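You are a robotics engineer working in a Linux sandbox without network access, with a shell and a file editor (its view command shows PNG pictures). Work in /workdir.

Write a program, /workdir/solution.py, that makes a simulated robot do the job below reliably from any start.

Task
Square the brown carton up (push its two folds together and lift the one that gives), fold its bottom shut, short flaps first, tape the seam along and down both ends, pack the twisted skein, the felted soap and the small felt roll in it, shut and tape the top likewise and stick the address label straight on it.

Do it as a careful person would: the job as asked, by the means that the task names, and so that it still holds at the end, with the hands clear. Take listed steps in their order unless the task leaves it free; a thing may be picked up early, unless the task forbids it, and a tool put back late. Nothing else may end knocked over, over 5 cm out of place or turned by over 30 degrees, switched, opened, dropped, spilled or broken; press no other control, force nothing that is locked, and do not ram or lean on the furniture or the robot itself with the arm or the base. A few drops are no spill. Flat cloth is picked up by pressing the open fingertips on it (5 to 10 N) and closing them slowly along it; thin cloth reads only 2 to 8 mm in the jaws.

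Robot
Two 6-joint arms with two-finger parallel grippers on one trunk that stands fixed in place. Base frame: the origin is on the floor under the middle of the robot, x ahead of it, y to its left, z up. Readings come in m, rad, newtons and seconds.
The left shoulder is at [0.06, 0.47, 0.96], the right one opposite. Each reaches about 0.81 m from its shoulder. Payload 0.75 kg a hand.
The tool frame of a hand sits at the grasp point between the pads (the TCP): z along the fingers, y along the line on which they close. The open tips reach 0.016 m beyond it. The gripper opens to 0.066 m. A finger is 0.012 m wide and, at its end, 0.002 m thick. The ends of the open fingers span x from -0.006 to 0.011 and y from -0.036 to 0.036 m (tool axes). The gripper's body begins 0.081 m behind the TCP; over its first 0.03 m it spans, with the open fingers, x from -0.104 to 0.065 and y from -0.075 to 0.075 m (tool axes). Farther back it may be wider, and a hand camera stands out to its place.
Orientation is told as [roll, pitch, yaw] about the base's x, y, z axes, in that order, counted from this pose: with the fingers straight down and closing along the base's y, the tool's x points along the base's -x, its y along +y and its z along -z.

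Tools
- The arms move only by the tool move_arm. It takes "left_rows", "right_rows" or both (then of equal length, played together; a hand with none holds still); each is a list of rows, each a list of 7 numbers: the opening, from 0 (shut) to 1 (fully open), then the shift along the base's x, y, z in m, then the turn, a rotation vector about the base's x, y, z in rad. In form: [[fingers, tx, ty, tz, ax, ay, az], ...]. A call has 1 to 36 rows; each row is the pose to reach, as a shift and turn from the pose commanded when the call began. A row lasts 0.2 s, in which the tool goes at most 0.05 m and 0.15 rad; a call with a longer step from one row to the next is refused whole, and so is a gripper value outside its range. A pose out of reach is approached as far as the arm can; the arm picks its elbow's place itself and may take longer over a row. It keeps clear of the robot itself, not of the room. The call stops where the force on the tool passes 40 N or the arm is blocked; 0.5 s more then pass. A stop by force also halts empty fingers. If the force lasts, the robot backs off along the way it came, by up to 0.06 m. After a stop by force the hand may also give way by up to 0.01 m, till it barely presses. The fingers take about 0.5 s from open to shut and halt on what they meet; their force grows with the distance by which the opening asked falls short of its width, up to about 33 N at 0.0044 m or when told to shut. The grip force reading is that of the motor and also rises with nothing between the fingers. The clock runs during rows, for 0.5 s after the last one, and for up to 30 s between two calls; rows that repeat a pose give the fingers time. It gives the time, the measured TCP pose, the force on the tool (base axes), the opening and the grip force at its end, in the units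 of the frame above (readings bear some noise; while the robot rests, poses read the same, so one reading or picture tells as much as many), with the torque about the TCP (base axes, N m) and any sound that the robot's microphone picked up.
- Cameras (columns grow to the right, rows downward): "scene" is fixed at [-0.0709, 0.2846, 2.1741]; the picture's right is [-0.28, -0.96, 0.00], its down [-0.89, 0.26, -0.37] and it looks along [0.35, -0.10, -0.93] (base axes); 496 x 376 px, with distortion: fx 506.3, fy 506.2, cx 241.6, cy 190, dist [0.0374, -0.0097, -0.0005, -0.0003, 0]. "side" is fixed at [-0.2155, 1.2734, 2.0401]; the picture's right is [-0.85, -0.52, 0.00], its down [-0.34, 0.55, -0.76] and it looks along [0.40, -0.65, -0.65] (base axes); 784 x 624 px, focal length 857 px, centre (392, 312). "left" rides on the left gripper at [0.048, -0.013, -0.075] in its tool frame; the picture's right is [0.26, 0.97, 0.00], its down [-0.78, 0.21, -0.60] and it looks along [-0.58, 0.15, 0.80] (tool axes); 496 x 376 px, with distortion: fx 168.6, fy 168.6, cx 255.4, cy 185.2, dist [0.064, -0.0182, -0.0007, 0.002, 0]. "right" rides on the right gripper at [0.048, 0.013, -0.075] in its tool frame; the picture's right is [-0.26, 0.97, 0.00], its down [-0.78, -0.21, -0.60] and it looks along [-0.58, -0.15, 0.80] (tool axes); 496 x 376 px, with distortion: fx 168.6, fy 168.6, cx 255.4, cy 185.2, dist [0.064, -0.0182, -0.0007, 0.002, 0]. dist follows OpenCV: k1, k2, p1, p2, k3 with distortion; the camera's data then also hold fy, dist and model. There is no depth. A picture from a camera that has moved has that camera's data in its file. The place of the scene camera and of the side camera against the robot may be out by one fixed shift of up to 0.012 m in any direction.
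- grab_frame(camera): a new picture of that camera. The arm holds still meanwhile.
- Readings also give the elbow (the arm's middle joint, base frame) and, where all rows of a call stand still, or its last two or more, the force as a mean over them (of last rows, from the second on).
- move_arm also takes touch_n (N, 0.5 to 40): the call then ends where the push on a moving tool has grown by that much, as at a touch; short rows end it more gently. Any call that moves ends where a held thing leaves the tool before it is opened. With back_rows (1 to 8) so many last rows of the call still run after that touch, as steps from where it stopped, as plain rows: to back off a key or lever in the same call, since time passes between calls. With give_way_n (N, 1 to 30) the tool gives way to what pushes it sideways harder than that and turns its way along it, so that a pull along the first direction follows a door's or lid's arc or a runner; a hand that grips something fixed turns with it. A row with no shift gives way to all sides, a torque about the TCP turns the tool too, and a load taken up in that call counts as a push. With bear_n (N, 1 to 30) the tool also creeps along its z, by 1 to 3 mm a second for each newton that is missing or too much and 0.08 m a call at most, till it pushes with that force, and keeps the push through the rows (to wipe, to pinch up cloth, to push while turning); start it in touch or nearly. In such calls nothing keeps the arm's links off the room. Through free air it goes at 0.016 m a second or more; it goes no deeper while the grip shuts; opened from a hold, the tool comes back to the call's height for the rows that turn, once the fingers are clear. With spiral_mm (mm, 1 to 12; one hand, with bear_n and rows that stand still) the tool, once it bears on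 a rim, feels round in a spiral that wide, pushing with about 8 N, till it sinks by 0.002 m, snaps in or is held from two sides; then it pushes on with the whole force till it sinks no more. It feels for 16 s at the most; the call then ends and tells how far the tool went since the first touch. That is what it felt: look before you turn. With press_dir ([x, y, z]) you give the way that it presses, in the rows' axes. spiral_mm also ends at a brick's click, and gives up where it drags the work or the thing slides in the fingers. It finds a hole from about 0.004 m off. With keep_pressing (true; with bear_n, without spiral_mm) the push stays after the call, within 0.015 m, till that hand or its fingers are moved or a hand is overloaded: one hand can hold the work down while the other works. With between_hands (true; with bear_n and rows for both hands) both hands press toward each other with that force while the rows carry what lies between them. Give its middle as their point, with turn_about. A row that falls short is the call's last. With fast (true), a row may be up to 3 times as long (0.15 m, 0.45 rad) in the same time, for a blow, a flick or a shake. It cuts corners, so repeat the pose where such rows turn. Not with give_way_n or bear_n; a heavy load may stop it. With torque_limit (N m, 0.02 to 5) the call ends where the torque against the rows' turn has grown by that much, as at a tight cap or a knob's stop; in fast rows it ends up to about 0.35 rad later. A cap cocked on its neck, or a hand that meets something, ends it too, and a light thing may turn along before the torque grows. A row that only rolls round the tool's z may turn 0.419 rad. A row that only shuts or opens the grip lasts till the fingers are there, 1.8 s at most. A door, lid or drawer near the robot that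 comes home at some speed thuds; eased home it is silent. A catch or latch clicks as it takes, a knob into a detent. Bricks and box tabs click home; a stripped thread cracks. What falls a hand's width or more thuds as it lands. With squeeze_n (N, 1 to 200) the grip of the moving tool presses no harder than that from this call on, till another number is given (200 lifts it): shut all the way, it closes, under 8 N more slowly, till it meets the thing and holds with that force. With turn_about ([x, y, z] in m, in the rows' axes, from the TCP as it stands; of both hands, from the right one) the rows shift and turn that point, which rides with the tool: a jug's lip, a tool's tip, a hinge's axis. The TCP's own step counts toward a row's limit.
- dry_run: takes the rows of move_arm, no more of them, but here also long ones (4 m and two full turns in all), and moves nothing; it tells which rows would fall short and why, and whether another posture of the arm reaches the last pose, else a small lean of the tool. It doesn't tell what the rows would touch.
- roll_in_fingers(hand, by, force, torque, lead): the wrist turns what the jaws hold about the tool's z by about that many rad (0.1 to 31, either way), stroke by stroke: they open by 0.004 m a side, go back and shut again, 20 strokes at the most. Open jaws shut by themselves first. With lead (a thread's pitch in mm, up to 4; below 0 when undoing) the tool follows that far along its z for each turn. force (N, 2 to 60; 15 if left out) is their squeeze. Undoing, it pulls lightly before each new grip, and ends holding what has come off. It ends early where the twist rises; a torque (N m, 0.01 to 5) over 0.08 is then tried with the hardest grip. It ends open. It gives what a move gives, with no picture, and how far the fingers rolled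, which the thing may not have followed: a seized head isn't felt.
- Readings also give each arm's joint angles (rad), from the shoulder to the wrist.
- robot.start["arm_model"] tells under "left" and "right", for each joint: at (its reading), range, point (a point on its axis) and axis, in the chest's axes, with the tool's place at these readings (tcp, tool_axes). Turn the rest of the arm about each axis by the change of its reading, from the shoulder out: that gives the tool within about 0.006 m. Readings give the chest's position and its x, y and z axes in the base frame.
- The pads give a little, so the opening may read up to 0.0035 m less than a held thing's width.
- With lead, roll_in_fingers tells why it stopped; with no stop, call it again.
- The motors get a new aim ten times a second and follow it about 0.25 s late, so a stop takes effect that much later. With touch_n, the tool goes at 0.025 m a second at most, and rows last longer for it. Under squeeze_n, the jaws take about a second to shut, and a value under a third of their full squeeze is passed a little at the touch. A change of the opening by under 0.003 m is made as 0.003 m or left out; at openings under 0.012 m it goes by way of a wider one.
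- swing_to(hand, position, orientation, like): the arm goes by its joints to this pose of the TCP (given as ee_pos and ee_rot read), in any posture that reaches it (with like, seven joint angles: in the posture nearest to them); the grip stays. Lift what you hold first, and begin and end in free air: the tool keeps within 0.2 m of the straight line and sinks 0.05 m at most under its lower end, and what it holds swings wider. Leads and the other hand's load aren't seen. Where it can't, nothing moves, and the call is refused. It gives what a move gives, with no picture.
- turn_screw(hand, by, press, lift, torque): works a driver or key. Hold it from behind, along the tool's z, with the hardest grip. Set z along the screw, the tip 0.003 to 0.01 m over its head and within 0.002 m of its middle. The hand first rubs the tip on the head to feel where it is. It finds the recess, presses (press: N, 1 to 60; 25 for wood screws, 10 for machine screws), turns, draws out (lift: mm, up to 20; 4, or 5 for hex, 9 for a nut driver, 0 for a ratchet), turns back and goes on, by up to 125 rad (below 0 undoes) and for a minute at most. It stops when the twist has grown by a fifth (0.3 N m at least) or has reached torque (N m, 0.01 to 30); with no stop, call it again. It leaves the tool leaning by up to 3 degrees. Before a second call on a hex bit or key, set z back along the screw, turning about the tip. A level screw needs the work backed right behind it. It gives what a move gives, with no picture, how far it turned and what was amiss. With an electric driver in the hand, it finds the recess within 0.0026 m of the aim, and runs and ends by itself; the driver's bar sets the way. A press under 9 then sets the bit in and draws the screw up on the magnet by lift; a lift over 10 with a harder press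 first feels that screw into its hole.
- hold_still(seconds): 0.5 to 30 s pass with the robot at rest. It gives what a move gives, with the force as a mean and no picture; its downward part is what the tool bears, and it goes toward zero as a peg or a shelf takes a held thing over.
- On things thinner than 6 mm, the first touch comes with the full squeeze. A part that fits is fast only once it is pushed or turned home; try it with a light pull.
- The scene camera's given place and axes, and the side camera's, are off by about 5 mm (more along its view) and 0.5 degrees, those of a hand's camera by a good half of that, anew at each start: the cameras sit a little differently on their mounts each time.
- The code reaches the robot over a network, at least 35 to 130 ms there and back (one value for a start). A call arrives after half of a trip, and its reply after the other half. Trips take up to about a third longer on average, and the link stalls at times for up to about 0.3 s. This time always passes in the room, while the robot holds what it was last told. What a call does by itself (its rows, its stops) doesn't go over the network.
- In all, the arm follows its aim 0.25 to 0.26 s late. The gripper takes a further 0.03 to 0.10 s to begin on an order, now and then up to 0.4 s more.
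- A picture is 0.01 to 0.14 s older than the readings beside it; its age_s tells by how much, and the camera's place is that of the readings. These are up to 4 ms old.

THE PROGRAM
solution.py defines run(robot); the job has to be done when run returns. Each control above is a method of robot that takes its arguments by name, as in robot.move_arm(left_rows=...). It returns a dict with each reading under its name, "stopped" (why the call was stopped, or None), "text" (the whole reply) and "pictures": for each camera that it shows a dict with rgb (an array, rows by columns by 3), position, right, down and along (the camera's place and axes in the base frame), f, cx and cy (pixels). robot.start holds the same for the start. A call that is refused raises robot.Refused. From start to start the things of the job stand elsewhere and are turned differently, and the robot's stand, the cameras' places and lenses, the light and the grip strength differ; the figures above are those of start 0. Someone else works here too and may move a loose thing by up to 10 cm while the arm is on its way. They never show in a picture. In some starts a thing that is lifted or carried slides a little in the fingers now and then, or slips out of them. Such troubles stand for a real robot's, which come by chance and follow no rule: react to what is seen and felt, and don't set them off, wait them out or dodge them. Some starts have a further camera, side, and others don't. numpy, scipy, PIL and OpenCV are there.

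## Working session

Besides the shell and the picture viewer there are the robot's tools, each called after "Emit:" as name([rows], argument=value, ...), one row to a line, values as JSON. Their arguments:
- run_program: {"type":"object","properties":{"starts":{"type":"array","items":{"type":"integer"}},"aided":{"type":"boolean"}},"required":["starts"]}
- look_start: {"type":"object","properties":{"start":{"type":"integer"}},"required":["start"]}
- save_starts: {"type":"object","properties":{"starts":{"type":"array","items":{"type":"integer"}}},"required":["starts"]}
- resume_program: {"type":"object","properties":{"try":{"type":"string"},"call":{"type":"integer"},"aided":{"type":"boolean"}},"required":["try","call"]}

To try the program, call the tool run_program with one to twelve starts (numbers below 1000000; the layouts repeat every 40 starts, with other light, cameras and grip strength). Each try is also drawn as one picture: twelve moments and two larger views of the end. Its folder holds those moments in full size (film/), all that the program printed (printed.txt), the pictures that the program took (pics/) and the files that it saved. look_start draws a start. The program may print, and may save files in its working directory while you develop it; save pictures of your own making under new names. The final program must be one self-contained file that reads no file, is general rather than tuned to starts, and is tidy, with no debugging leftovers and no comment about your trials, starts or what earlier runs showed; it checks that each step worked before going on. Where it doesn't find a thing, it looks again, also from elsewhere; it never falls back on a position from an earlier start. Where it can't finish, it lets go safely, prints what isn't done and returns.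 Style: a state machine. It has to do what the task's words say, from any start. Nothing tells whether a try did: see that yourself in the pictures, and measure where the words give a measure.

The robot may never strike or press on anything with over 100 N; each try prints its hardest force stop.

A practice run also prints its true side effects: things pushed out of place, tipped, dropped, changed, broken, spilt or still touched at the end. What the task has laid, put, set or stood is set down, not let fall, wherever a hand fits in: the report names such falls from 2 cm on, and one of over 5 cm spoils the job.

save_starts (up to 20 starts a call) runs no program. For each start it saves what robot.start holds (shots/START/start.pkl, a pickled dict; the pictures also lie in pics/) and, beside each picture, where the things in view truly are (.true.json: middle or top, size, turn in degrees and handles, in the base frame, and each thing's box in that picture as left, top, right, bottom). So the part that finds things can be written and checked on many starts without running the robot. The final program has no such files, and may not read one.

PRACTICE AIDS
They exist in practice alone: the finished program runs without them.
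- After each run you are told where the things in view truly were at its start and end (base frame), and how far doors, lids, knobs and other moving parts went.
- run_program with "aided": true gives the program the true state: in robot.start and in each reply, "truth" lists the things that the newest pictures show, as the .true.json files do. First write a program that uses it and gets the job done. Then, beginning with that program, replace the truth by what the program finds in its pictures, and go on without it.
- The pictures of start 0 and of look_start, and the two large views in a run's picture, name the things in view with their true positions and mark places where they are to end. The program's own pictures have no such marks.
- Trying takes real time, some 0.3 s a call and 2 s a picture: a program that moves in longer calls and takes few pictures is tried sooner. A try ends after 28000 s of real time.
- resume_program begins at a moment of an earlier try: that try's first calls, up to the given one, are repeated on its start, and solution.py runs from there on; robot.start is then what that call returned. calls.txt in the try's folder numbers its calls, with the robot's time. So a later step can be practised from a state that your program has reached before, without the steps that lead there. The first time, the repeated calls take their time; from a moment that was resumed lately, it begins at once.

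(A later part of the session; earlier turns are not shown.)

```bash
cd /workdir && head -c 29500 dev/src/b_eyes.py
```

```text
# ---------------------------------------------------------------- pictures

CARD = vec(170, 136, 99)
# Lowest and highest hue, saturation and brightness, once the carton has been made to look like CARD.
COLOURS = {"purple": ((240, 0.22, 30), (325, 1, 300)), "pink": ((335, 0.3, 120), (376, 1, 400)),
           "green": ((80, 0.28, 45), (140, 1, 300)), "teal": ((152, 0.34, 55), (200, 1, 300)),
           "white": ((0, 0, 150), (360, 0.17, 600)), "card": ((18, 0.25, 25), (46, 0.85, 260))}
# Parts of things: colour, height, middle, half sizes, corner radius, and half the width of a paper band round it.
PARTS = {"skein": [("purple", 0.018, (0, 0), (0.075, 0.018), 0.016, 0.018)],
         "roll": [("green", 0.019, (0, 0), (0.065, 0.019), 0.004, 0.018)],
         "soap": [("pink", 0.016, (0, 0), (0.041, 0.027), 0.018, 0.012)],
         "gun": [("teal", 0.054, (0.04, 0.0085), (0.037, 0.037), 0.037, 0), ("teal", 0.029, (-0.093, -0.018), (0.06, 0.012), 0.004, 0)],
         "label": [("white", 0.075, (0, 0), (0.057, 0.038), 0, 0)]}


class View:
    """One picture, with the place of its camera."""

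    def __init__(self, picture, camera, arm=None, gain=1.0):
        self.rgb, self.camera, self.arm, self.gain = np.ascontiguousarray(picture["rgb"]), camera, arm, gain
        self.given = np.array(picture["position"], float), np.column_stack([picture[k] for k in ("right", "down", "along")])
        self.K = np.array([[picture["f"], 0, picture["cx"]], [0, picture.get("fy", picture["f"]), picture["cy"]], [0, 0, 1]])
        self.dist = np.array(picture.get("dist", np.zeros(5)), float)
        if arm:
            self.raw, self.model = arm.raw, arm.fk(arm.raw[2])[:2]
        smooth = cv2.GaussianBlur(self.rgb.astype(np.float32), (0, 0), 0.8)
        self.log = np.log(smooth + 10)
        bright, dull = smooth.max(axis=2), smooth.min(axis=2)
        grey = ((bright < 115) & (bright - dull < 0.18 * bright + 5)).astype(np.uint8)
        self.robot = cv2.dilate(cv2.morphologyEx(grey, cv2.MORPH_OPEN, np.ones((4, 4))), np.ones((5, 5)))
        self.position, self.axes = self.given
        self.responses = {}

    def place(self, mount):
        """Correct the camera's place for its mount (turn, shift) and for the offsets of the arm that bears it."""
        position, axes = self.given
        position, axes = position + axes @ mount[3:], axes @ turn(mount[:3])
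        if self.arm:
            (p, _, q), (p0, R0) = self.raw, self.model
            p1, R1 = self.arm.pose(q + self.arm.offset)
            position, axes = p + p1 - p0 + R1 @ R0.T @ (position - p), R1 @ R0.T @ axes
        self.position, self.axes = position, axes
        return self

    def project(self, points):
        local = (points - self.position) @ self.axes
        depth = np.maximum(local[..., 2], 1e-6)
        x, y = local[..., 0] / depth, local[..., 1] / depth
        k1, k2, p1, p2, k3 = self.dist
        r2 = np.minimum(x * x + y * y, 4.0)
        scale = 1 + r2 * (k1 + r2 * (k2 + r2 * k3))
        u = (x * scale + 2 * p1 * x * y + p2 * (r2 + 2 * x * x)) * self.K[0, 0] + self.K[0, 2]
        v = (y * scale + 2 * p2 * x * y + p1 * (r2 + 2 * y * y)) * self.K[1, 1] + self.K[1, 2]
        return np.where((r2 < 4.0)[..., None], np.stack([u, v], axis=-1), -1e3)

    def bearings(self, pixels):
        """Directions in the camera's own axes."""
        flat = cv2.undistortPoints(np.asarray(pixels, float).reshape(-1, 1, 2), self.K, self.dist)[:, 0]
        return units(np.column_stack([flat, np.ones(len(flat))]))

    def on_plane(self, pixels, z):
        rays = self.bearings(pixels) @ self.axes.T
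        return self.position + rays * ((z - self.position[2]) / np.minimum(rays[:, 2:], -1e-3))

    @staticmethod
    def at(image, pixels, outside=0):
        column, row = np.rint(pixels[..., 0]).astype(int), np.rint(pixels[..., 1]).astype(int)
        inside = (column > 1) & (row > 1) & (column < image.shape[1] - 2) & (row < image.shape[0] - 2)
        values = image[row * inside, column * inside]
        values[~inside] = outside
        return values

    def clear(self, pixels):
        return self.at(self.robot, pixels, 1) == 0

    def mask(self, colour):
        """Which pixels have this colour; dark print counts as part of white paper."""
        hsv = cv2.cvtColor((cv2.GaussianBlur(self.rgb, (0, 0), 0.6) * self.gain).astype(np.float32), cv2.COLOR_RGB2HSV)
        low, high = COLOURS[colour]
        hsv[..., 0] = (hsv[..., 0] - low[0]) % 360 + low[0]
        mask = ((hsv >= low) & (hsv <= high)).all(axis=2).astype(np.uint8)
        if colour == "white":
            cv2.drawContours(mask, cv2.findContours(mask, cv2.RETR_EXTERNAL, cv2.CHAIN_APPROX_SIMPLE)[0], -1, 1, -1)
        return mask

    def shows(self, colour, points):
        """1 where points have this colour, -1 where they have another, 0 where they can't be seen."""
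        pixels = self.project(points)
        return np.where(self.at(self.mask(colour), pixels) > 0, 1.0, -1.0 * self.clear(pixels))

    def sees(self, points, panels):
        """Which points no panel (corner and two sides) hides."""
        seen = np.ones(len(points), bool)
        away = np.linalg.norm(points - self.position, axis=1)
        for corner, a, b in panels:
            inverse = np.linalg.inv(np.column_stack([a, b, np.cross(a, b)]))
            eye, ray = inverse @ (self.position - corner), (points - self.position) @ inverse.T
            k = -eye[2] / np.where(np.abs(ray[:, 2]) < 1e-9, 1e-9, ray[:, 2])
            hit = eye[:2] + k[:, None] * ray[:, :2]
            seen &= ~((k > 0) & ((1 - k) * away > 0.008) & (np.abs(hit - 0.5) < 0.51).all(axis=1))
        return seen

    def across(self, points, tangents):
        """Pixels of points on edges, and the directions across these edges."""
        pixels = self.project(points)
        along = units(self.project(points + 0.001 * tangents) - pixels)
        return pixels, along[..., ::-1] * [1, -1]

    def edges(self, shape, window):
        """For the shape's points that show an edge within the window: their numbers and the planes that hold the edges."""
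        points, tangents, panels = shape
        pixels, normals = self.across(points, tangents)
        which = np.flatnonzero(self.clear(pixels) & self.sees(points, panels))
        if not len(which):
            return which, np.zeros((0, 3)), 0
        pixels, normals = pixels[which], normals[which]
        width = np.clip(window * self.K[0, 0] / np.linalg.norm(points[which] - self.position, axis=1), 1.2, 9.0)[:, None]
        steps = np.arange(-16, 16.1, 0.5)
        line = (pixels[:, None] + steps[:, None] * normals[:, None]).astype(np.float32)
        profile = cv2.remap(self.log, line[..., 0], line[..., 1], cv2.INTER_LINEAR, borderMode=cv2.BORDER_REPLICATE)
        slope = np.linalg.norm(np.gradient(profile, axis=1), axis=2) * self.clear(line)
        weight = np.minimum(slope, 0.12) * np.exp(-0.5 * (steps / width) ** 2)
        found = weight.max(axis=1) > 0.018
        off = (weight ** 4 @ steps) / ((weight ** 4).sum(axis=1) + 1e-20)
        spot, along = pixels + off[:, None] * normals, normals[:, ::-1] * [1, -1]
        return which[found], units(np.cross(self.bearings(spot), self.bearings(spot + along)))[found], len(which)

    def gaps(self, points, planes):
        """How far points lie off the planes of their edges, in units of the expected error."""
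        local = (points - self.position) @ self.axes
        return (local * planes).sum(axis=1) / (0.0008 + 0.3 * np.linalg.norm(local, axis=1) / self.K[0, 0])

    def response(self, spread):
        """For six directions, how much of an edge lies within so many pixels, over what is usual around."""
        if spread in self.responses:
            return self.responses[spread]
        gx, gy = (cv2.Sobel(self.log, -1, *order, scale=0.125) for order in ((1, 0), (0, 1)))
        slopes = [np.linalg.norm(gx * cos(a) + gy * sin(a), axis=2) for a in range(0, 180, 30)]
        size = 2 * int(spread) + 1
        maps = []
        for k, slope in enumerate(slopes):
            edge = np.clip((slope - slopes[k - 3] - 0.008) / 0.05, 0, 1) * (self.robot == 0)
            edge = cv2.GaussianBlur(cv2.dilate(edge.astype(np.float32), np.ones((size, size))), (0, 0), 0.5 + 0.5 * spread)
            maps.append((edge - cv2.blur(edge, (8 * size + 9,) * 2)) * (self.robot == 0))
        return self.responses.setdefault(spread, np.stack(maps, axis=-1))

    def match(self, response, points, tangents):
        """The response at points on edges."""
        pixels, normals = self.across(points, tangents)
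        bins = np.rint(np.arctan2(normals[..., 1], normals[..., 0]) / math.radians(30)).astype(int) % 6
        return np.take_along_axis(self.at(response, pixels), bins[..., None], axis=-1)[..., 0]


def soften(residuals, scale):
    """Residuals whose squares grow only slowly beyond the scale, so that strays count little."""
    return scale * np.sign(residuals) * np.sqrt(np.log1p((residuals / scale) ** 2))


def outline(lines, panels=()):
    """A shape: points along lines (start, end, number of points), their directions, and the panels that may hide them."""
    points = [a + np.outer((np.arange(n) + 0.5) / n, b - a) for a, b, n in lines]
    return np.vstack(points), np.vstack([np.tile(unit(b - a), (n, 1)) for a, b, n in lines]), list(panels)


def moved(shape, t, R):
    points, tangents, panels = shape
    return points @ R.T + t, tangents @ R.T, [(R @ c + t, R @ a, R @ b) for c, a, b in panels]


def placed(shape, x, y, yaw):
    return moved(shape, vec(x, y, TABLE), rot(Z, yaw))


def search(shape, views, guess, span, turn_span, step):
    """The places (x, y, yaw) on the table around a guess where a shape meets most edges, the best first."""
    offsets = np.arange(-span, span + 1e-6, step)
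    shifts = np.array([(dx, dy, 0) for dx in offsets for dy in offsets])
    yaws = guess[2] + np.arange(-turn_span, turn_span + 1e-6, 400 * step)
    scores = np.zeros((len(yaws), len(shifts)))
    for view in views:
        response = view.response(min(4, int(0.6 * step * view.K[0, 0] / norm(view.position - level(guess)))))
        for k, yaw in enumerate(yaws):
            points, tangents, panels = placed(shape, *guess[:2], yaw)
            seen = np.flatnonzero(view.sees(points, panels))[::2]
            scores[k] += view.match(response, points[seen] + shifts[:, None], tangents[seen]).sum(axis=1)
    peaks = []
    for flat in np.argsort(-scores, axis=None)[:300]:
        k, i = divmod(flat, len(shifts))
        peak = vec(guess[0] + shifts[i, 0], guess[1] + shifts[i, 1], yaws[k])
        if all(norm((peak - other) * vec(1, 1, 0.002)) > 2.5 * step for other in peaks):
            peaks.append(peak)
    return peaks[:3]


def refine(shape_of, start, spread, views, windows=(0.007, 0.004, 0.003, 0.002), play=0.0):
    """Fit the numbers of a shape to the edges in the views, whose cameras may be out of place by some play.

    Also gives the share of its visible points that lie on an edge.
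    """
    y, share = np.zeros(len(start) + 3 * len(views) * bool(play)), 0.0

    def split(y):
        shifts = play * y[len(start):].reshape(-1, 3) if play else np.zeros((len(views), 3))
        return start + y[:len(start)] * spread, shifts

    def gaps(y):
        numbers, shifts = split(y)
        points = shape_of(numbers)[0]
        return np.concatenate([view.gaps(points[which] + shift, planes) for view, shift, (which, planes, _) in zip(views, shifts, found)])

    for window in windows:
        shape = shape_of(split(y)[0])
        found = [view.edges(moved(shape, shift, np.eye(3)), window) for view, shift in zip(views, split(y)[1])]
        y = least_squares(lambda y: np.r_[soften(gaps(y), 1.5), 2 * y], y, max_nfev=5).x
        share = (np.abs(gaps(y)) < 1.5).sum() / (sum(f[2] for f in found) + 20)
    return split(y)[0], share


def stencil(part, yaw, cell, size):
    """Weights on a grid: 1 on the turned part, -1 in a margin round it."""
    _, _, middle, half, radius, band = part
    steps = cell * np.arange(-size, size + 1)
    local = np.abs(np.stack(np.meshgrid(steps, steps, indexing="ij"), axis=-1) @ rot(Z, yaw)[:2, :2] - middle)
    out = local - half + radius
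    gap = np.linalg.norm(np.maximum(out, 0), axis=2) + np.minimum(out.max(axis=2), 0) - radius
    weight = np.interp(gap, [-0.004, 0.004, 0.009, 0.013], [1, -1, -1, 0])
    return (weight * (local[..., 0] >= band)).astype(np.float32)


def spot(name, views, guess, span, base=TABLE):
    """The place (x, y, yaw) of a thing within a span of a guess, by its colours; and how well it shows."""
    parts = PARTS[name]
    radius = max(norm(np.abs(part[2]) + part[3]) for part in parts) + 0.013
    place, yaws = vec(*guess[:2], 0), np.arange(-90, 90, 7.5)
    for cell, span in ((0.005, span), (0.002, 0.016)):
        size, reach = round(radius / cell), round(span / cell)
        steps = cell * np.arange(-size - reach, size + reach + 1)
        grid = np.stack(np.meshgrid(place[0] + steps, place[1] + steps, [base], indexing="ij"), axis=-1)[:, :, 0]
        scores, whole = 0.0, 0.0
        for part in parts:
            shown = np.array([view.shows(part[0], grid + part[1] * Z) for view in views])
            seen = np.abs(shown).sum(axis=0)
            evidence = ((shown.sum(axis=0) + seen) / (2 * seen + 1e-6) - 0.3 * (seen > 0)).astype(np.float32)
            stencils = [stencil(part, place[2] + yaw, cell, size) for yaw in yaws]
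            scores = scores + np.array([cv2.matchTemplate(evidence, s, cv2.TM_CCORR) for s in stencils])
            whole += (stencils[0] * ((stencils[0] > 0) - 0.3)).sum()
        weight = np.maximum(0.0, scores - scores.max() + (1e-6 if cell > 0.002 else 0.04) * whole)
        shifts = steps[size:-size]
        place += [np.sum(weight * axis) / weight.sum() for axis in (shifts[:, None], shifts, yaws[:, None, None])]
        yaws = np.arange(-15, 15.1, 1.5)
    return place, scores.max() / whole


def flat_carton():
    """The flat carton about the middle of its lower long wall; x runs from its left fold to its right fold."""
    lines = [(vec(-0.105, -0.05, 0.004), vec(-0.105, 0.05, 0.004), 8), (vec(0.245, -0.05, 0.008), vec(0.245, 0.05, 0.008), 8)]
    for k in (1, -1):
        for (x0, y0), (x1, y1), z, n in (((-0.1, 0.1215), (0.03, 0.1215), 0.002, 10), ((0.04, 0.1215), (0.24, 0.1215), 0.011, 16),
                                         ((-0.1015, 0.055), (-0.1015, 0.115), 0.004, 6), ((0.035, 0.055), (0.035, 0.115), 0.01, 6),
                                         ((0.2415, 0.055), (0.2415, 0.115), 0.008, 6)):
            lines.append((vec(x0, k * y0, z), vec(x1, k * y1, z), n))
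    return outline(lines)


def find_flat(views, guess, span, turn_span):
    """The place of the flat carton, and how well it shows."""
    flat = flat_carton()
    best = sorted(views, key=lambda v: -v.clear(v.project(placed(flat, *guess)[0])).sum())[:5]
    return max((refine(lambda x: placed(flat, *x), peak, (0.02, 0.02, 5), views)
                for peak in search(flat, best, guess, span, turn_span, 0.012)), key=lambda fit: fit[1])


FAR, LEFT, NEAR, RIGHT = range(4)
FLAPS = LEFT, RIGHT, FAR, NEAR


class Carton:
    """The squared carton. Its numbers: x, y, heading of the far end, shear, and the angles of the upper flaps."""

    # How it is turned from standing, how high the middle of its walls lies and how far it reaches below that.
    POSES = {"lying": (rot(X, 90), 0.074, 0.1205), "bottom up": (np.eye(3), 0.1215, 0.1205),
             "on end": (rot(Y, -90), 0.109, 0.052), "upright": (np.eye(3), 0.052, 0.052)}

    def __init__(self, pose, x, y, yaw, shear=0.0):
        self.pose, self.numbers = pose, vec(x, y, yaw, shear, 0, 0, 0, 0)
        self.attitude, self.lift, self.foot = self.POSES[pose]

    @property
    def middle(self):
        return level(self.numbers, TABLE + self.lift)

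    @property
    def top(self):
        return self.middle + 0.053 * Z

    @property
    def yaw(self):
        return self.numbers[2]

    @property
    def flaps(self):
        return self.numbers[4:]

    @staticmethod
    def creases(shear):
        """For each flap: the middle of its crease, half the crease's run, and the direction into the carton."""
        end, across = (LONG / 2 + 0.002) * X, (SHORT / 2 + 0.002) * heading(90 + shear)
        return [(k * middle + (HIGH / 2 - lower) * Z, k * run, k * inward) for k in (1, -1)
                for middle, run, inward, lower in ((end, across, -heading(shear), 0.004), (across, end, -Y, 0.0))]

    def crease(self, flap):
        """The middle of a crease, its direction, the direction into the carton and that of the flap when it stands."""
        axes, (middle, run, inward) = rot(Z, self.yaw) @ self.attitude, self.creases(self.numbers[3])[flap]
        return self.middle + axes @ middle, axes @ unit(run), axes @ inward, axes @ Z

    def on_flap(self, flap, angle, radius, off=0.0):
        """A point so far from the crease and so far off the outer face."""
        middle, _, inward, up = self.crease(flap)
        return middle + (radius * sin(angle) - off * cos(angle)) * inward + (radius * cos(angle) + off * sin(angle)) * up

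    def pinched(self, flap, angle, along, tilt, roll, radius=0.05):
        """The pose of a hand with a flap between its fingers; they lean by tilt in its plane."""
        _, run, inward, up = self.crease(flap)
        axes = np.column_stack([run, np.cross(up, run), up]) @ lean(0, tilt, roll)
        return self.on_flap(flap, angle, radius) + along * run, rot(np.cross(up, inward), angle) @ axes

    def shape(self, numbers, flaps=FLAPS, walls=True):
        """The edges of these flaps and of the walls."""
        lines, panels, creases = [], [], self.creases(numbers[3])
        for flap, (middle, run, inward) in enumerate(creases):
            angle, n = numbers[4 + flap], round(norm(run) / 0.008)
            out, half, foot = FLAP * (sin(angle) * inward + cos(angle) * Z), run - BOARD * unit(run), level(middle, -self.foot)
            panels += [(middle - half, 2 * half, out), (foot - run, 2 * run, middle - foot)]
            if flap in flaps:
                lines += [(middle + out - half, middle + out + half, n)]
                lines += [(middle + k * half + 0.15 * out, middle + k * half + out, 5) for k in (1, -1)]
            if walls:
                corner = foot + run * (-1) ** flap - 0.0012 * (inward + creases[(flap + 1) % 4][2])
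                lines += [(foot - run - 0.0017 * inward, foot + run - 0.0017 * inward, n), (middle - half, middle + half, n // 2 + 2),
                          (corner, level(corner, HIGH / 2), round((self.foot + HIGH / 2) / 0.013))]
        lift = self.lift * (cos(numbers[3]) if self.pose == "lying" else 1.0)
        return placed(moved(outline(lines, panels), lift * Z, self.attitude), *numbers[:3])

    def looks(self, numbers):
        """What gives its shape near these numbers: shut, it shows no flaps, for tape may hide the seam."""
        return functools.partial(self.shape, flaps=FLAPS if min(numbers[5], numbers[7]) < 75 else ())

    def blocks(self):
        return [(c + (a + b) / 2, np.column_stack([unit(a), unit(b), unit(np.cross(a, b))]), vec(norm(a), norm(b), BOARD) / 2)
                for c, a, b in self.shape(self.numbers)[2]]

    def flap_angle(self, numbers, flap, views):
        """The angle at which a flap meets most of the edges that the rest of the carton does not account for."""
        points, tangents, panels = self.shape(numbers, set(FLAPS) - {flap})
        angles = np.arange(-90, 91, 4.0) if flap % 2 else np.arange(-28, 121, 4.0)
        shapes = [self.shape(np.where(np.arange(8) == 4 + flap, angle, numbers), [flap], False) for angle in angles]
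        scores = np.zeros(len(angles))
        for view in views:
            away = norm(view.position - self.crease(flap)[0])
            spread, weight = int(np.clip(0.0035 * view.K[0, 0] / away, 1, 4)), np.interp(away, [0.12, 0.22, 1], [0.15, 1, 2])
            dashes = view.project(points[:, None] + tangents[:, None] * vec([-0.012], [0.012]))[view.sees(points, panels)]
            fresh = cv2.polylines(1 - view.robot, np.rint(dashes[dashes.min(axis=(1, 2)) > -900]).astype(np.int32), False, 0, 2 * spread + 2)
            foreign = (1 - view.robot) * (1 - view.mask("card"))
            for k, (edge, along, hiding) in enumerate(shapes):
                gain = (view.match(view.response(spread), edge, along) - 0.25) * view.at(fresh, view.project(edge)) * view.sees(edge, hiding)
                face = (edge + edge.mean(axis=0)) / 2
                loss = view.at(foreign, view.project(face))[view.sees(face, hiding)].sum()
                scores[k] += weight * (gain[:-10].sum() + gain[-10:].sum() / 2 - 0.25 * loss)
        if flap % 2 and numbers[8 - flap] > 75:
            scores[-1] = max(0.0, scores[-1])
        return angles[np.argmax(scores - np.minimum(0.04 * np.abs(angles - numbers[4 + flap]), 1.5))]

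    def fit(self, views, span, flaps=()):
        """Its numbers within a span of its place, with the angles of these flaps sought anew; and how well they show."""
        fits, body = [], moved(self.looks(self.numbers)(np.r_[0, 0, 0, self.numbers[3:]]), -TABLE * Z, np.eye(3))
        for peak in search(body, views, self.numbers[:3], span, 8 + 220 * span, 0.006 if span < 0.05 else 0.012) if span else [self.numbers[:3]]:
            numbers = refine(self.looks(self.numbers), np.r_[peak, self.numbers[3:]], (0.02, 0.02, 8, 15) + (1,) * 4, views, (0.012, 0.008))[0]
            if flaps and (Carton(self.pose, *numbers[:3]).tape_shown(views)[:7] > 0.3).sum() >= 4:
                numbers[4:] = 90
            else:
                for flap in flaps:
                    numbers[4 + flap] = self.flap_angle(numbers, flap, views)
            fits.append(refine(self.looks(numbers), numbers, (0.02, 0.02, 8, 10) + (8,) * 4, views, (0.008, 0.005, 0.003, 0.002), 0.0025))
        return max(fits, key=lambda fit: fit[1])

    def tape_shown(self, views):
        """Along the seam, then on the end walls: how much more orange the middle is than the card beside it."""
        end, axes = LONG / 2 + 0.004, rot(Z, self.yaw)
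        spots = [(vec(x, 0, 0), Z) for x in np.linspace(-0.09, 0.09, 7)] + [(vec(k * end, 0, -z), k * X) for k in (1, -1) for z in (0.016, 0.03)]

        def contrast(view, point, normal):
            pixels = view.project(self.top + (point + np.outer((-0.008, 0, 0.008, -0.055, -0.045, 0.045, 0.055), Y)) @ axes.T)
            clear, orange = view.clear(pixels), view.at(view.log, pixels) @ vec(1, 0, -1)
            if unit(view.position - self.top - axes @ point) @ axes @ normal < (0.15 if view.arm else 0.35) or not (clear[1] and clear[3:].any()):
                return -math.inf
            return np.median(orange[:3]) - np.median(orange[3:][clear[3:]])

        return np.array([max(contrast(view, *place) for view in views) for place in spots])


def find_carton(cartons, views, flaps, widest):
    """Of the poses that the carton may be in, the one that shows best: its numbers, how well they show, and that pose."""
    fits = []
    for span in (0.0, 0.03, widest):
        fits = [max(fits + [(*carton.fit(views, span, flaps), carton) for carton in cartons], key=lambda fit: fit[1])]
        if fits[0][1] > 0.8:
            break
    return fits[0]


HANDLE, ROLLER, HUB = vec(-0.05, -0.018, 0), vec(0.1415, -0.0505, 0), vec(0.04, 0.0085, 0)


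def gun_seat(tilt, twist=0.0, roll=0.0, *slid):
    """The tape gun's origin and axes in the frame of the tool that holds it."""
    axes = rot(Z, twist) @ lean(0, tilt, 180).T @ rot(X, roll)
    return -axes @ (HANDLE + (slid or NONE)), axes


def find_held_gun(view, p, R):
    """The tape gun's seat in the tool at p, R, and how well it shows."""
    def rim(radius, z, angles=range(0, 360, 8)):
        return [(HUB + z * Z + radius * heading(a - 4), HUB + z * Z + radius * heading(a + 4), 1) for a in angles]

    def seated(numbers):
        return moved(moved(shape, *gun_seat(*numbers)), p, R)

    shape = outline(rim(0.0364, 0.0235) + rim(0.053, 0.0235) + rim(0.053, -0.0238, range(140, 200, 6))
                    + [(vec(-0.144, y, 0.0136), vec(-0.022, y, 0.0136), 20) for y in (-0.0288, -0.0088)]
                    + [(vec(x, -0.025, 0.0136), vec(x, -0.013, 0.0136), 6) for x in (-0.1496, -0.0185)])
    view.robot[:] = 0
    guesses = [(tilt, twist, 0, slid, 0, 0) for tilt in range(10, 61, 3) for twist in range(-15, 16, 3) for slid in (-0.006, 0.002, 0.01)]
    points, tangents, _ = map(np.array, zip(*map(seated, guesses)))
    guess = guesses[np.argmax(view.match(view.response(3), points, tangents).sum(axis=1))]
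    numbers, share = refine(seated, guess, (8, 5, 1.5, 0.01, 0.002, 0.005), [view], (0.008, 0.005, 0.003, 0.002, 0.0015))
    return gun_seat(*numbers), share


def matches(views):
    """Pairs of bearings to the same features: numbers of the two views and the bearing in each."""
    sift, matcher, features, rows = cv2.SIFT_create(nfeatures=1200, contrastThreshold=0.02), cv2.BFMatcher(), [], []
    for view in views:
        grey = cv2.resize(cv2.cvtColor(view.rgb, cv2.COLOR_RGB2GRAY), None, fx=2, fy=2, interpolation=cv2.INTER_CUBIC)
        spots, codes = sift.detectAndCompute(grey, cv2.resize(1 - view.robot, None, fx=2, fy=2))
        features.append((view.bearings(np.array([s.pt for s in spots]) / 2 - 0.25), codes) if len(spots) > 10 else None)
    for i, j in itertools.combinations(range(len(views)), 2):
        if features[i] is None or features[j] is None:
            continue
        pairs = [a for a, b in matcher.knnMatch(features[i][1], features[j][1], k=2) if a.distance < 0.7 * b.distance]
        a, b = features[i][0][[m.queryIdx for m in pairs]], features[j][0][[m.trainIdx for m in pairs]]
        good = np.abs(np.cross(a @ views[i].axes.T, b @ views[j].axes.T) @ unit(views[j].position - views[i].position)) < 0.12
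        if good.sum() >= 8:
            rows += [(i, j, *x, *y) for x, y in zip(a[good], b[good])][::1 + good.sum() // 50]
    return np.array(rows)


class Eyes:
    """Takes pictures and works out where the cameras and the hands truly are."""

    def __init__(self, hands):
        self.hands = hands
        self.mounts = {camera: np.zeros(6) for camera in ("left", "right", "scene")}
        self.gains = dict.fromkeys(self.mounts, 1.0)

    def look(self, arm=None):
        camera = arm.name if arm else "scene"
        picture = self.hands.robot.grab_frame(camera=camera)["pictures"][camera]
        return View(picture, camera, arm, self.gains[camera]).place(self.mounts[camera])

    def look_all(self):
        return [self.look(self.hands.L), self.look(self.hands.R), self.look()]

    def calibrate(self, views):
        """Fit joint offsets, camera mounts and the flat carton's place to features and edges; gives that place."""
        arms, pairs, flat = (self.hands.L, self.hands.R), matches(views), flat_carton()
        first, second = pairs[:, 0].astype(int), pairs[:, 1].astype(int)
        per_arm = [0.02] * 3 + [0.07] * 3 + [0.004] * 3 + [0.005] * 3 + [0.003] * 3
        spread = np.array(per_arm * 2 + [0.01] * 3 + [0.012] * 3 + [0.05, 0.05, 10])
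        base = np.zeros(len(spread))

        def apply(y):
            x = base + y * spread
            for arm, part in zip(arms, (x[:15], x[15:30])):
                arm.offset, arm.shift, self.mounts[arm.name] = part[:6], part[6:9], part[9:]
            self.mounts["scene"] = x[30:36]
            for view in views:
                view.place(self.mounts[view.camera])
            return x[36:]

        def residuals(y, scale, found=None):
            points = placed(flat, *apply(y))[0]
            places, axes = np.array([v.position for v in views]), np.array([v.axes for v in views])
            a, b = np.einsum("nij,nj->ni", axes[first], pairs[:, 2:5]), np.einsum("nij,nj->ni", axes[second], pairs[:, 5:])
            na, nb = np.cross(places[second] - places[first], a), np.cross(places[second] - places[first], b)
            parts = [soften((na * b).sum(axis=1) / np.sqrt((na ** 2 + nb ** 2).sum(axis=1)) / 0.003, scale), 2 * y]
            if found:
                gaps = [v.gaps(points[which], planes) for v, (which, planes, _) in zip(views, found)]
                return np.concatenate(parts + [soften(np.concatenate(gaps), scale)])
            drift = [np.mean([v.position - v.given[0] for v in views if v.arm is arm], axis=0) / 0.002 for arm in arms]
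            return np.concatenate(parts + drift)

        y = np.zeros(len(spread))
        for scale in (10, 3, 1.5):
            y = least_squares(residuals, y, args=(scale,), max_nfev=8).x
        apply(y)
        base[36:], share = find_flat(views, (0.44, 0.12, -90), 0.24, 48)
        for window in (0.01, 0.006, 0.003, 0.002):
            shape = placed(flat, *apply(y))
            found = [view.edges(shape, window * (1.5 if view.arm is None else 1)) for view in views]
            y = least_squares(residuals, y, args=(1.5, found), max_nfev=5).x
        place = apply(y)
        for arm in arms:
            arm.correct()
            arm.adopt()
        self.balance(views, place)
        return place, share

    def balance(self, views, place):
        """Even out each camera's brightness and colour cast on the flat carton."""
        face = outline([(vec(-0.1, y, 0.008), vec(0.24, y, 0.008), 16) for y in (-0.09, -0.03, 0.03, 0.09)])
        points, seen = placed(face, *place)[0], {camera: [np.zeros
```

```bash
cd /workdir && tail -c +29501 dev/src/b_eyes.py; cat dev/lg.sh; ls runs/123_start37 | head -30; dev/lg.sh 123_start37 500 560 220
```

```text
((0, 3))] for camera in self.gains}
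        for view in views:
            pixels = view.project(points)
            seen[view.camera].append(view.at(view.rgb, pixels)[view.clear(pixels)])
        for camera, colours in seen.items():
            if sum(map(len, colours)) > 10:
                self.gains[camera] = CARD / np.median(np.vstack(colours), axis=0)
        for view in views:
            view.gain = self.gains[view.camera]


def table_front(views):
    """The x of the table's front edge."""
    xs = np.arange(0.16, 0.45, 0.003)
    points = np.array([[(x, y, TABLE) for y in np.arange(-0.4, 0.5, 0.015)] for x in xs])
    return xs[np.argmax(sum(view.match(view.response(1), points, Y).sum(axis=1) for view in views))]
#!/bin/bash
# lg.sh run from to : log between calls
awk -v a=$2 -v b=$3 '/^== /{n=$3} n>=a && n<b' /workdir/runs/$1/log.txt | sed 's/  */ /g; s/\[ /[/g; s/ \]/]/g' | cut -c1-${4:-170}
calls.txt
film
film.png
fit077.pkl
fit081.pkl
fit091.pkl
fit095.pkl
fit101.pkl
fit110.pkl
fit123.pkl
fit127.pkl
fit137.pkl
fit146.pkl
fit152.pkl
fit155.pkl
fit162.pkl
fit222.pkl
fit233.pkl
fit244.pkl
fit248.pkl
fit258.pkl
fit263.pkl
fit270.pkl
fit285.pkl
fit306.pkl
fit329.pkl
fit343.pkl
fit348.pkl
fit355.pkl
fit359.pkl
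== take_label 504
 choose right [0.0, -90.0, 0.0] [0.4 -0.1 2.7 -1.9 0.7 1.] 0.57
 [505 866s travel:523] r [0.381 -0.469 0.874] e[-1 1 3] r0 F[4 2 -3] w0.066
 spot label [0.477 -0.514 -22.879] 0.85 err [-12. 4.] 0
 [508 868s take_label:2032] r [0.397 -0.479 0.82] e[-2 2 -1] r0 F[-4 -1 3] w0.046
 [509 868s settle:407] r [0.4 -0.482 0.82] e[1 -1 -1] r0 F[-3 0 -4] w0.046
 [510 869s settle:407] r [0.401 -0.482 0.825] e[2 0 3] r1 F[4 1 -5] w0.046
 [511 870s settle:407] r [0.399 -0.483 0.82] e[0 -1 -1] r0 F[1 0 2] w0.046
 [512 872s take_label:2034] r [0.434 -0.499 0.82] e[-2 -2 -1] r1 F[-4 0 2] w0.046
 [513 872s settle:407] r [0.438 -0.496 0.821] e[2 1 0] r0 F[-4 0 3] w0.046
 [514 873s settle:407] r [0.435 -0.498 0.82] e[-1 -1 -1] r0 F[1 2 3] w0.046
 [515 875s jaws:396] r [0.434 -0.497 0.819] e[-1 0 -2] r0 F[2 1 2] w0.0
 [516 878s take_label:2038] r [0.427 -0.495 0.91] e[0 -1 -1] r1 F[0 -1 -3] w0.0
== stick_label 516
 choose right [-21.647] [1.3 0.8 0.9 -1. 1.5 0.2] 0.34
 [517 883s travel:523] r [0.399 -0.002 0.944] e[-1 2 -3] r0 F[-4 -11 -1] w0.0
 [518 884s settle:407] r [0.401 -0.007 0.945] e[2 -3 -3] r1 F[5 14 -1] w0.0
 [519 885s settle:407] r [0.401 -0.005 0.949] e[2 -1 2] r0 F[2 5 -4] w0.0
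 [520 886s settle:407] r [0.399 -0.004 0.948] e[0 0 1] r1 F[1 1 -1] w0.0
 fit 523 upright 0.419 0.014 -21 sh-4 q0.86 -5,0,-0@90/90 -3,-1,-0@90/90 -4,-0,-0@90/90 -7,0,-0@90/90 0s
 FIT 523 upr 0.419 0.014 -21 sh-4 q0.86 -5,0,-0@90/90 -3,-1,-0@90/90 -4,-0,-0@90/90 -7,0,-0@90/90
 [524 891s stick_label:2056] r [0.372 0.003 0.856] e[-2 -3 4] r0 F[0 -2 2] w0.0
 choose left [15.0, 0.0] [0.8 1. 0.6 0.2 1.5 -1.1] 0.88
 [525 898s travel:523] l [0.436 -0.008 0.87] e[1 0 0] r0 F[0 -1 3] w0.04
 [526 899s stick_label:2059] l [0.435 -0.007 0.843] e[0 1 -2] r1 F[-4 6 12] w0.0388
 [527 901s jaws:396] r [0.372 0.003 0.854] e[-2 -2 2] r0 F[-2 -10 2] w0.01
 [528 903s stick_label:2061] r [0.335 0.017 0.857] e[-2 -3 6] r1 F[-2 -11 2] w0.01
 [529 907s stick_label:2062] r [0.288 -0.05 0.903] e[-1 -3 2] r0 F[1 8 -3] w0.01 l [0.437 -0.008 0.872] e[1 -1 2] r1 F[-2 3 -3] w0.04
 [530 914s travel:523] l [0.374 0.181 1.033] e[-1 -1 0] r0 F[5 -4 1] w0.066 r [0.373 -0.159 1.039] e[-2 -3 6] r1 F[7 5 2] w0.0659
 fit 533 upright 0.420 0.013 -22 sh-1 q0.87 -5,-1,-0@90/90 -5,-0,-0@90/90 -4,1,-0@90/90 -4,-1,-0@90/90 0s
 FIT 533 upr 0.420 0.013 -22 sh-1 q0.87 -5,-1,-0@90/90 -5,-0,-0@90/90 -4,1,-0@90/90 -4,-1,-0@90/90
 spot label [0.42 0.013 -0.] -0.19 err [-69. 531.] 23
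== take_label 536
 choose right [0.0, -90.0, 0.0] [0.4 -0.1 2.8 -2. 0.7 1.] 0.53
 [537 920s travel:523] r [0.38 -0.472 0.873] e[-1 2 2] r1 F[4 2 -4] w0.0659
 spot label [0.477 -0.514 -22.69] 0.85 err [-12. 4.] 0
 [540 921s take_label:2032] r [0.397 -0.483 0.819] e[-2 -2 -2] r0 F[-2 0 2] w0.0458
 [541 922s settle:407] r [0.401 -0.482 0.825] e[2 0 4] r0 F[-3 -2 -6] w0.0458
 [542 923s settle:407] r [0.399 -0.482 0.822] e[0 0 1] r0 F[2 0 3] w0.0458
 [543 924s take_label:2034] r [0.435 -0.497 0.82] e[-1 1 -1] r0 F[-3 0 3] w0.0458
 [544 926s jaws:396] r [0.436 -0.498 0.819] e[0 0 -2] r1 F[-2 0 2] w0.0
 [545 930s take_label:2038] r [0.426 -0.492 0.913] e[-1 1 2] r0 F[0 0 -4] w0.0
== stick_label 545
 choose right [-21.541] [1.3 0.8 0.9 -1. 1.5 0.1] 0.34
 [546 935s travel:523] r [0.397 0.001 0.949] e[-2 5 2] r0 F[-2 -8 0] w0.0
 [547 936s settle:407] r [0.402 -0.009 0.941] e[3 -5 -6] r1 F[4 14 -1] w0.0
 [548 937s settle:407] r [0.399 -0.006 0.944] e[0 -2 -3] r0 F[-2 -7 -1] w0.0
 [549 938s settle:407] r [0.4 -0.005 0.952] e[1 -1 5] r0 F[-3 -10 -2] w0.0
 fit 552 upright 0.421 0.012 -21 sh-1 q0.83 -3,-1,-0@90/90 -5,-1,-0@90/90 -3,-1,-0@90/90 -2,-2,-0@90/90 0s
 FIT 552 upr 0.421 0.012 -21 sh-1 q0.83 -3,-1,-0@90/90 -5,-1,-0@90/90 -3,-1,-0@90/90 -2,-2,-0@90/90
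 [553 943s stick_label:2056] r [0.375 0.005 0.857] e[1 0 6] r0 F[0 -2 3] w0.0
 choose left [15.0, 0.0] [0.8 1. 0.6 0.2 1.5 -1.1] 0.84
 [554 947s travel:523] l [0.435 -0.007 0.872] e[0 0 2] r0 F[-9 10 0] w0.04
 [555 948s stick_label:2059] l [0.434 -0.006 0.843] e[-1 1 -2] r1 F[2 -1 14] w0.0386
 [556 950s jaws:396] r [0.374 0.006 0.855] e[0 0 4] r1 F[-2 -8 2] w0.01
 [557 952s stick_label:2061] r [0.337 0.021 0.858] e[0 0 6] r1 F[-2 -11 1] w0.01
 [558 956s stick_label:2062] r [0.289 -0.047 0.904] e[1 0 3] r0 F[2 9 -3] w0.01 l [0.435 -0.008 0.869] e[0 0 -1] r0 F[-1 0 -3] w0.04
 [559 963s travel:523] l [0.376 0.183 1.032] e[2 0 -1] r0 F[6 -4 2] w0.066 r [0.376 -0.156 1.04] e[1 0 6] r1 F[7 4 2] w0.0659
 fit 562 upright 0.421 0.012 -22 sh-2 q0.88 -5,-1,-0@90/90 -4,-0,-0@90/90 -4,1,-0@90/90 -4,-1,-0@90/90 0s
 FIT 562 upr 0.421 0.012 -22 sh-2 q0.88 -5,-1,-0@90/90 -4,-0,-0@90/90 -4,1,-0@90/90 -4,-1,-0@90/90
 spot label [0.421 0.012 -0.] -0.19 err [-68. 530.] 23
```

```bash
cd /workdir && ls runs/123_start37/pics | tail -60 | tr '\n' ' '; grep -n "^ *50[5-9]\|^ *51[0-7]" runs/123_start37/calls.txt | cut -c1-200; grep -h "spot label" runs/12[0-3]*/log.txt | awk '$NF!=23' | cut -c1-90 | head -50; cat dev/mont.py
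```

```text
677_right.json 677_right.png 678_scene.json 678_scene.png 686_left.json 686_left.png 687_right.json 687_right.png 688_scene.json 688_scene.png 689_left.json 689_left.png 690_right.json 690_right.png 691_scene.json 691_scene.png 693_right.json 693_right.png 694_scene.json 694_scene.png 706_left.json 706_left.png 707_right.json 707_right.png 708_scene.json 708_scene.png 716_left.json 716_left.png 717_right.json 717_right.png 718_scene.json 718_scene.png 719_left.json 719_left.png 720_right.json 720_right.png 721_scene.json 721_scene.png 723_right.json 723_right.png 724_scene.json 724_scene.png 739_left.json 739_left.png 740_right.json 740_right.png 741_scene.json 741_scene.png 749_left.json 749_left.png 750_right.json 750_right.png 751_scene.json 751_scene.png 752_left.json 752_left.png 753_right.json 753_right.png 754_scene.json 754_scene.png 505:505 866.4 s move_arm
506:506 866.4 s grab_frame
507:507 866.5 s grab_frame
508:508 867.6 s move_arm
509:509 868.3 s move_arm
510:510 869.1 s move_arm
511:511 869.9 s move_arm
512:512 871.5 s move_arm
513:513 872.2 s move_arm
514:514 873.0 s move_arm
515:515 874.6 s move_arm
516:516 877.8 s move_arm
517:517 883.4 s move_arm
  spot label [  0.37   -0.53  -30.119] 0.87 err [-10.   8.] -0
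  spot label [ 0.455  0.072 44.702] -0.12 err [ 75. 610.] 75
  spot label [  0.371  -0.531 -28.904] 0.93 err [-9.  7.] 1
  spot label [  0.373  -0.01  -26.594] 0.96 err [-11.   1.] 0
  spot label [  0.373  -0.01  -26.57 ] 0.96 err [-11.   1.] 0
  spot label [  0.373  -0.011 -26.584] 0.96 err [-11.   0.] 0
  spot label [ 0.449 -0.506  1.763] 0.79 err [4. 4.] 2
  spot label [ 0.456  0.081 67.625] -0.09 err [ 11. 591.] 68
  spot label [ 0.447 -0.507 -0.041] 0.83 err [2. 3.] -0
  spot label [  0.386  -0.017 -23.4  ] 0.96 err [4. 0.] -0
  spot label [  0.386  -0.017 -23.305] 0.96 err [4. 0.] -0
  spot label [  0.386  -0.017 -23.255] 0.96 err [4. 0.] -0
  spot label [ 0.373 -0.395 -8.996] 0.79 err [-1.  4.] 1
  spot label [ 0.386  0.031 -0.375] -0.19 err [ 12. 430.] 10
  spot label [ 0.372 -0.394 -9.337] 0.82 err [-2.  5.] 1
  spot label [  0.377   0.017 -25.163] 0.98 err [-1.  1.] -0
  spot label [  0.377   0.017 -25.203] 0.98 err [-1.  1.] -0
  spot label [  0.377   0.017 -25.361] 0.98 err [-1.  1.] -0
  spot label [  0.633  -0.452 -18.999] 0.87 err [ 3. 13.] 1
  spot label [ 0.367 -0.528 34.002] 0.95 err [-4.  9.] 0
  spot label [ 0.454  0.075 65.855] -0.13 err [ 83. 612.] 32
  spot label [ 0.369 -0.537 35.244] 0.77 err [-2.  0.] 1
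  spot label [  0.383  -0.008 -24.254] 0.97 err [-1.  2.] 1
  spot label [  0.383  -0.008 -24.403] 0.98 err [-1.  2.] 1
  spot label [  0.383  -0.007 -24.402] 0.98 err [-1.  4.] 1
  spot label [  0.478  -0.511 -22.968] 0.82 err [-11.   7.] 0
  spot label [ 0.366 -0.042 52.492] -0.18 err [-123.  476.] 75
  spot label [  0.477  -0.514 -22.879] 0.85 err [-12.   4.] 0
  spot label [  0.477  -0.514 -22.69 ] 0.85 err [-12.   4.] 0
  spot label [  0.477  -0.514 -22.993] 0.85 err [-12.   4.] 0
  spot label [  0.477  -0.514 -23.031] 0.85 err [-12.   4.] -0
  spot label [  0.477  -0.514 -22.752] 0.85 err [-12.   4.] 0
  spot label [  0.476  -0.514 -23.092] 0.86 err [-13.   4.] -0
  spot label [  0.476  -0.514 -22.723] 0.84 err [-13.   4.] 0
import sys
from PIL import Image, ImageDraw
def mont(out, files, cols=2, scale=1.0, rot=False, crop=None):
    ims=[]
    for f in files:
        im=Image.open(f).convert('RGB')
        if crop: im=im.crop(crop)
        if rot: im=im.rotate(180)
        im=im.resize((int(im.width*scale),int(im.height*scale)),Image.LANCZOS)
        ImageDraw.Draw(im).text((3,3),f.split('/')[-1],fill=(255,0,0))
        ims.append(im)
    w=max(i.width for i in ims); h=max(i.height for i in ims)
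    W=Image.new('RGB',(w*cols,h*((len(ims)+cols-1)//cols)))
    for i,im in enumerate(ims): W.paste(im,((i%cols)*w,(i//cols)*h))
    W.save(out)
if __name__=='__main__':
    import argparse
    a=argparse.ArgumentParser(); a.add_argument('files',nargs='+'); a.add_argument('-o',default='/workdir/tmp/a.png'); a.add_argument('-c',type=int,default=2); a.add_argument('-s',type=float,default=1.0); a.add_argument('-r',action='store_true'); a.add_argument('-k',default=None)
    n=a.parse_args(); mont(n.o,n.files,n.c,n.s,n.r,tuple(map(int,n.k.split(','))) if n.k else None)
```

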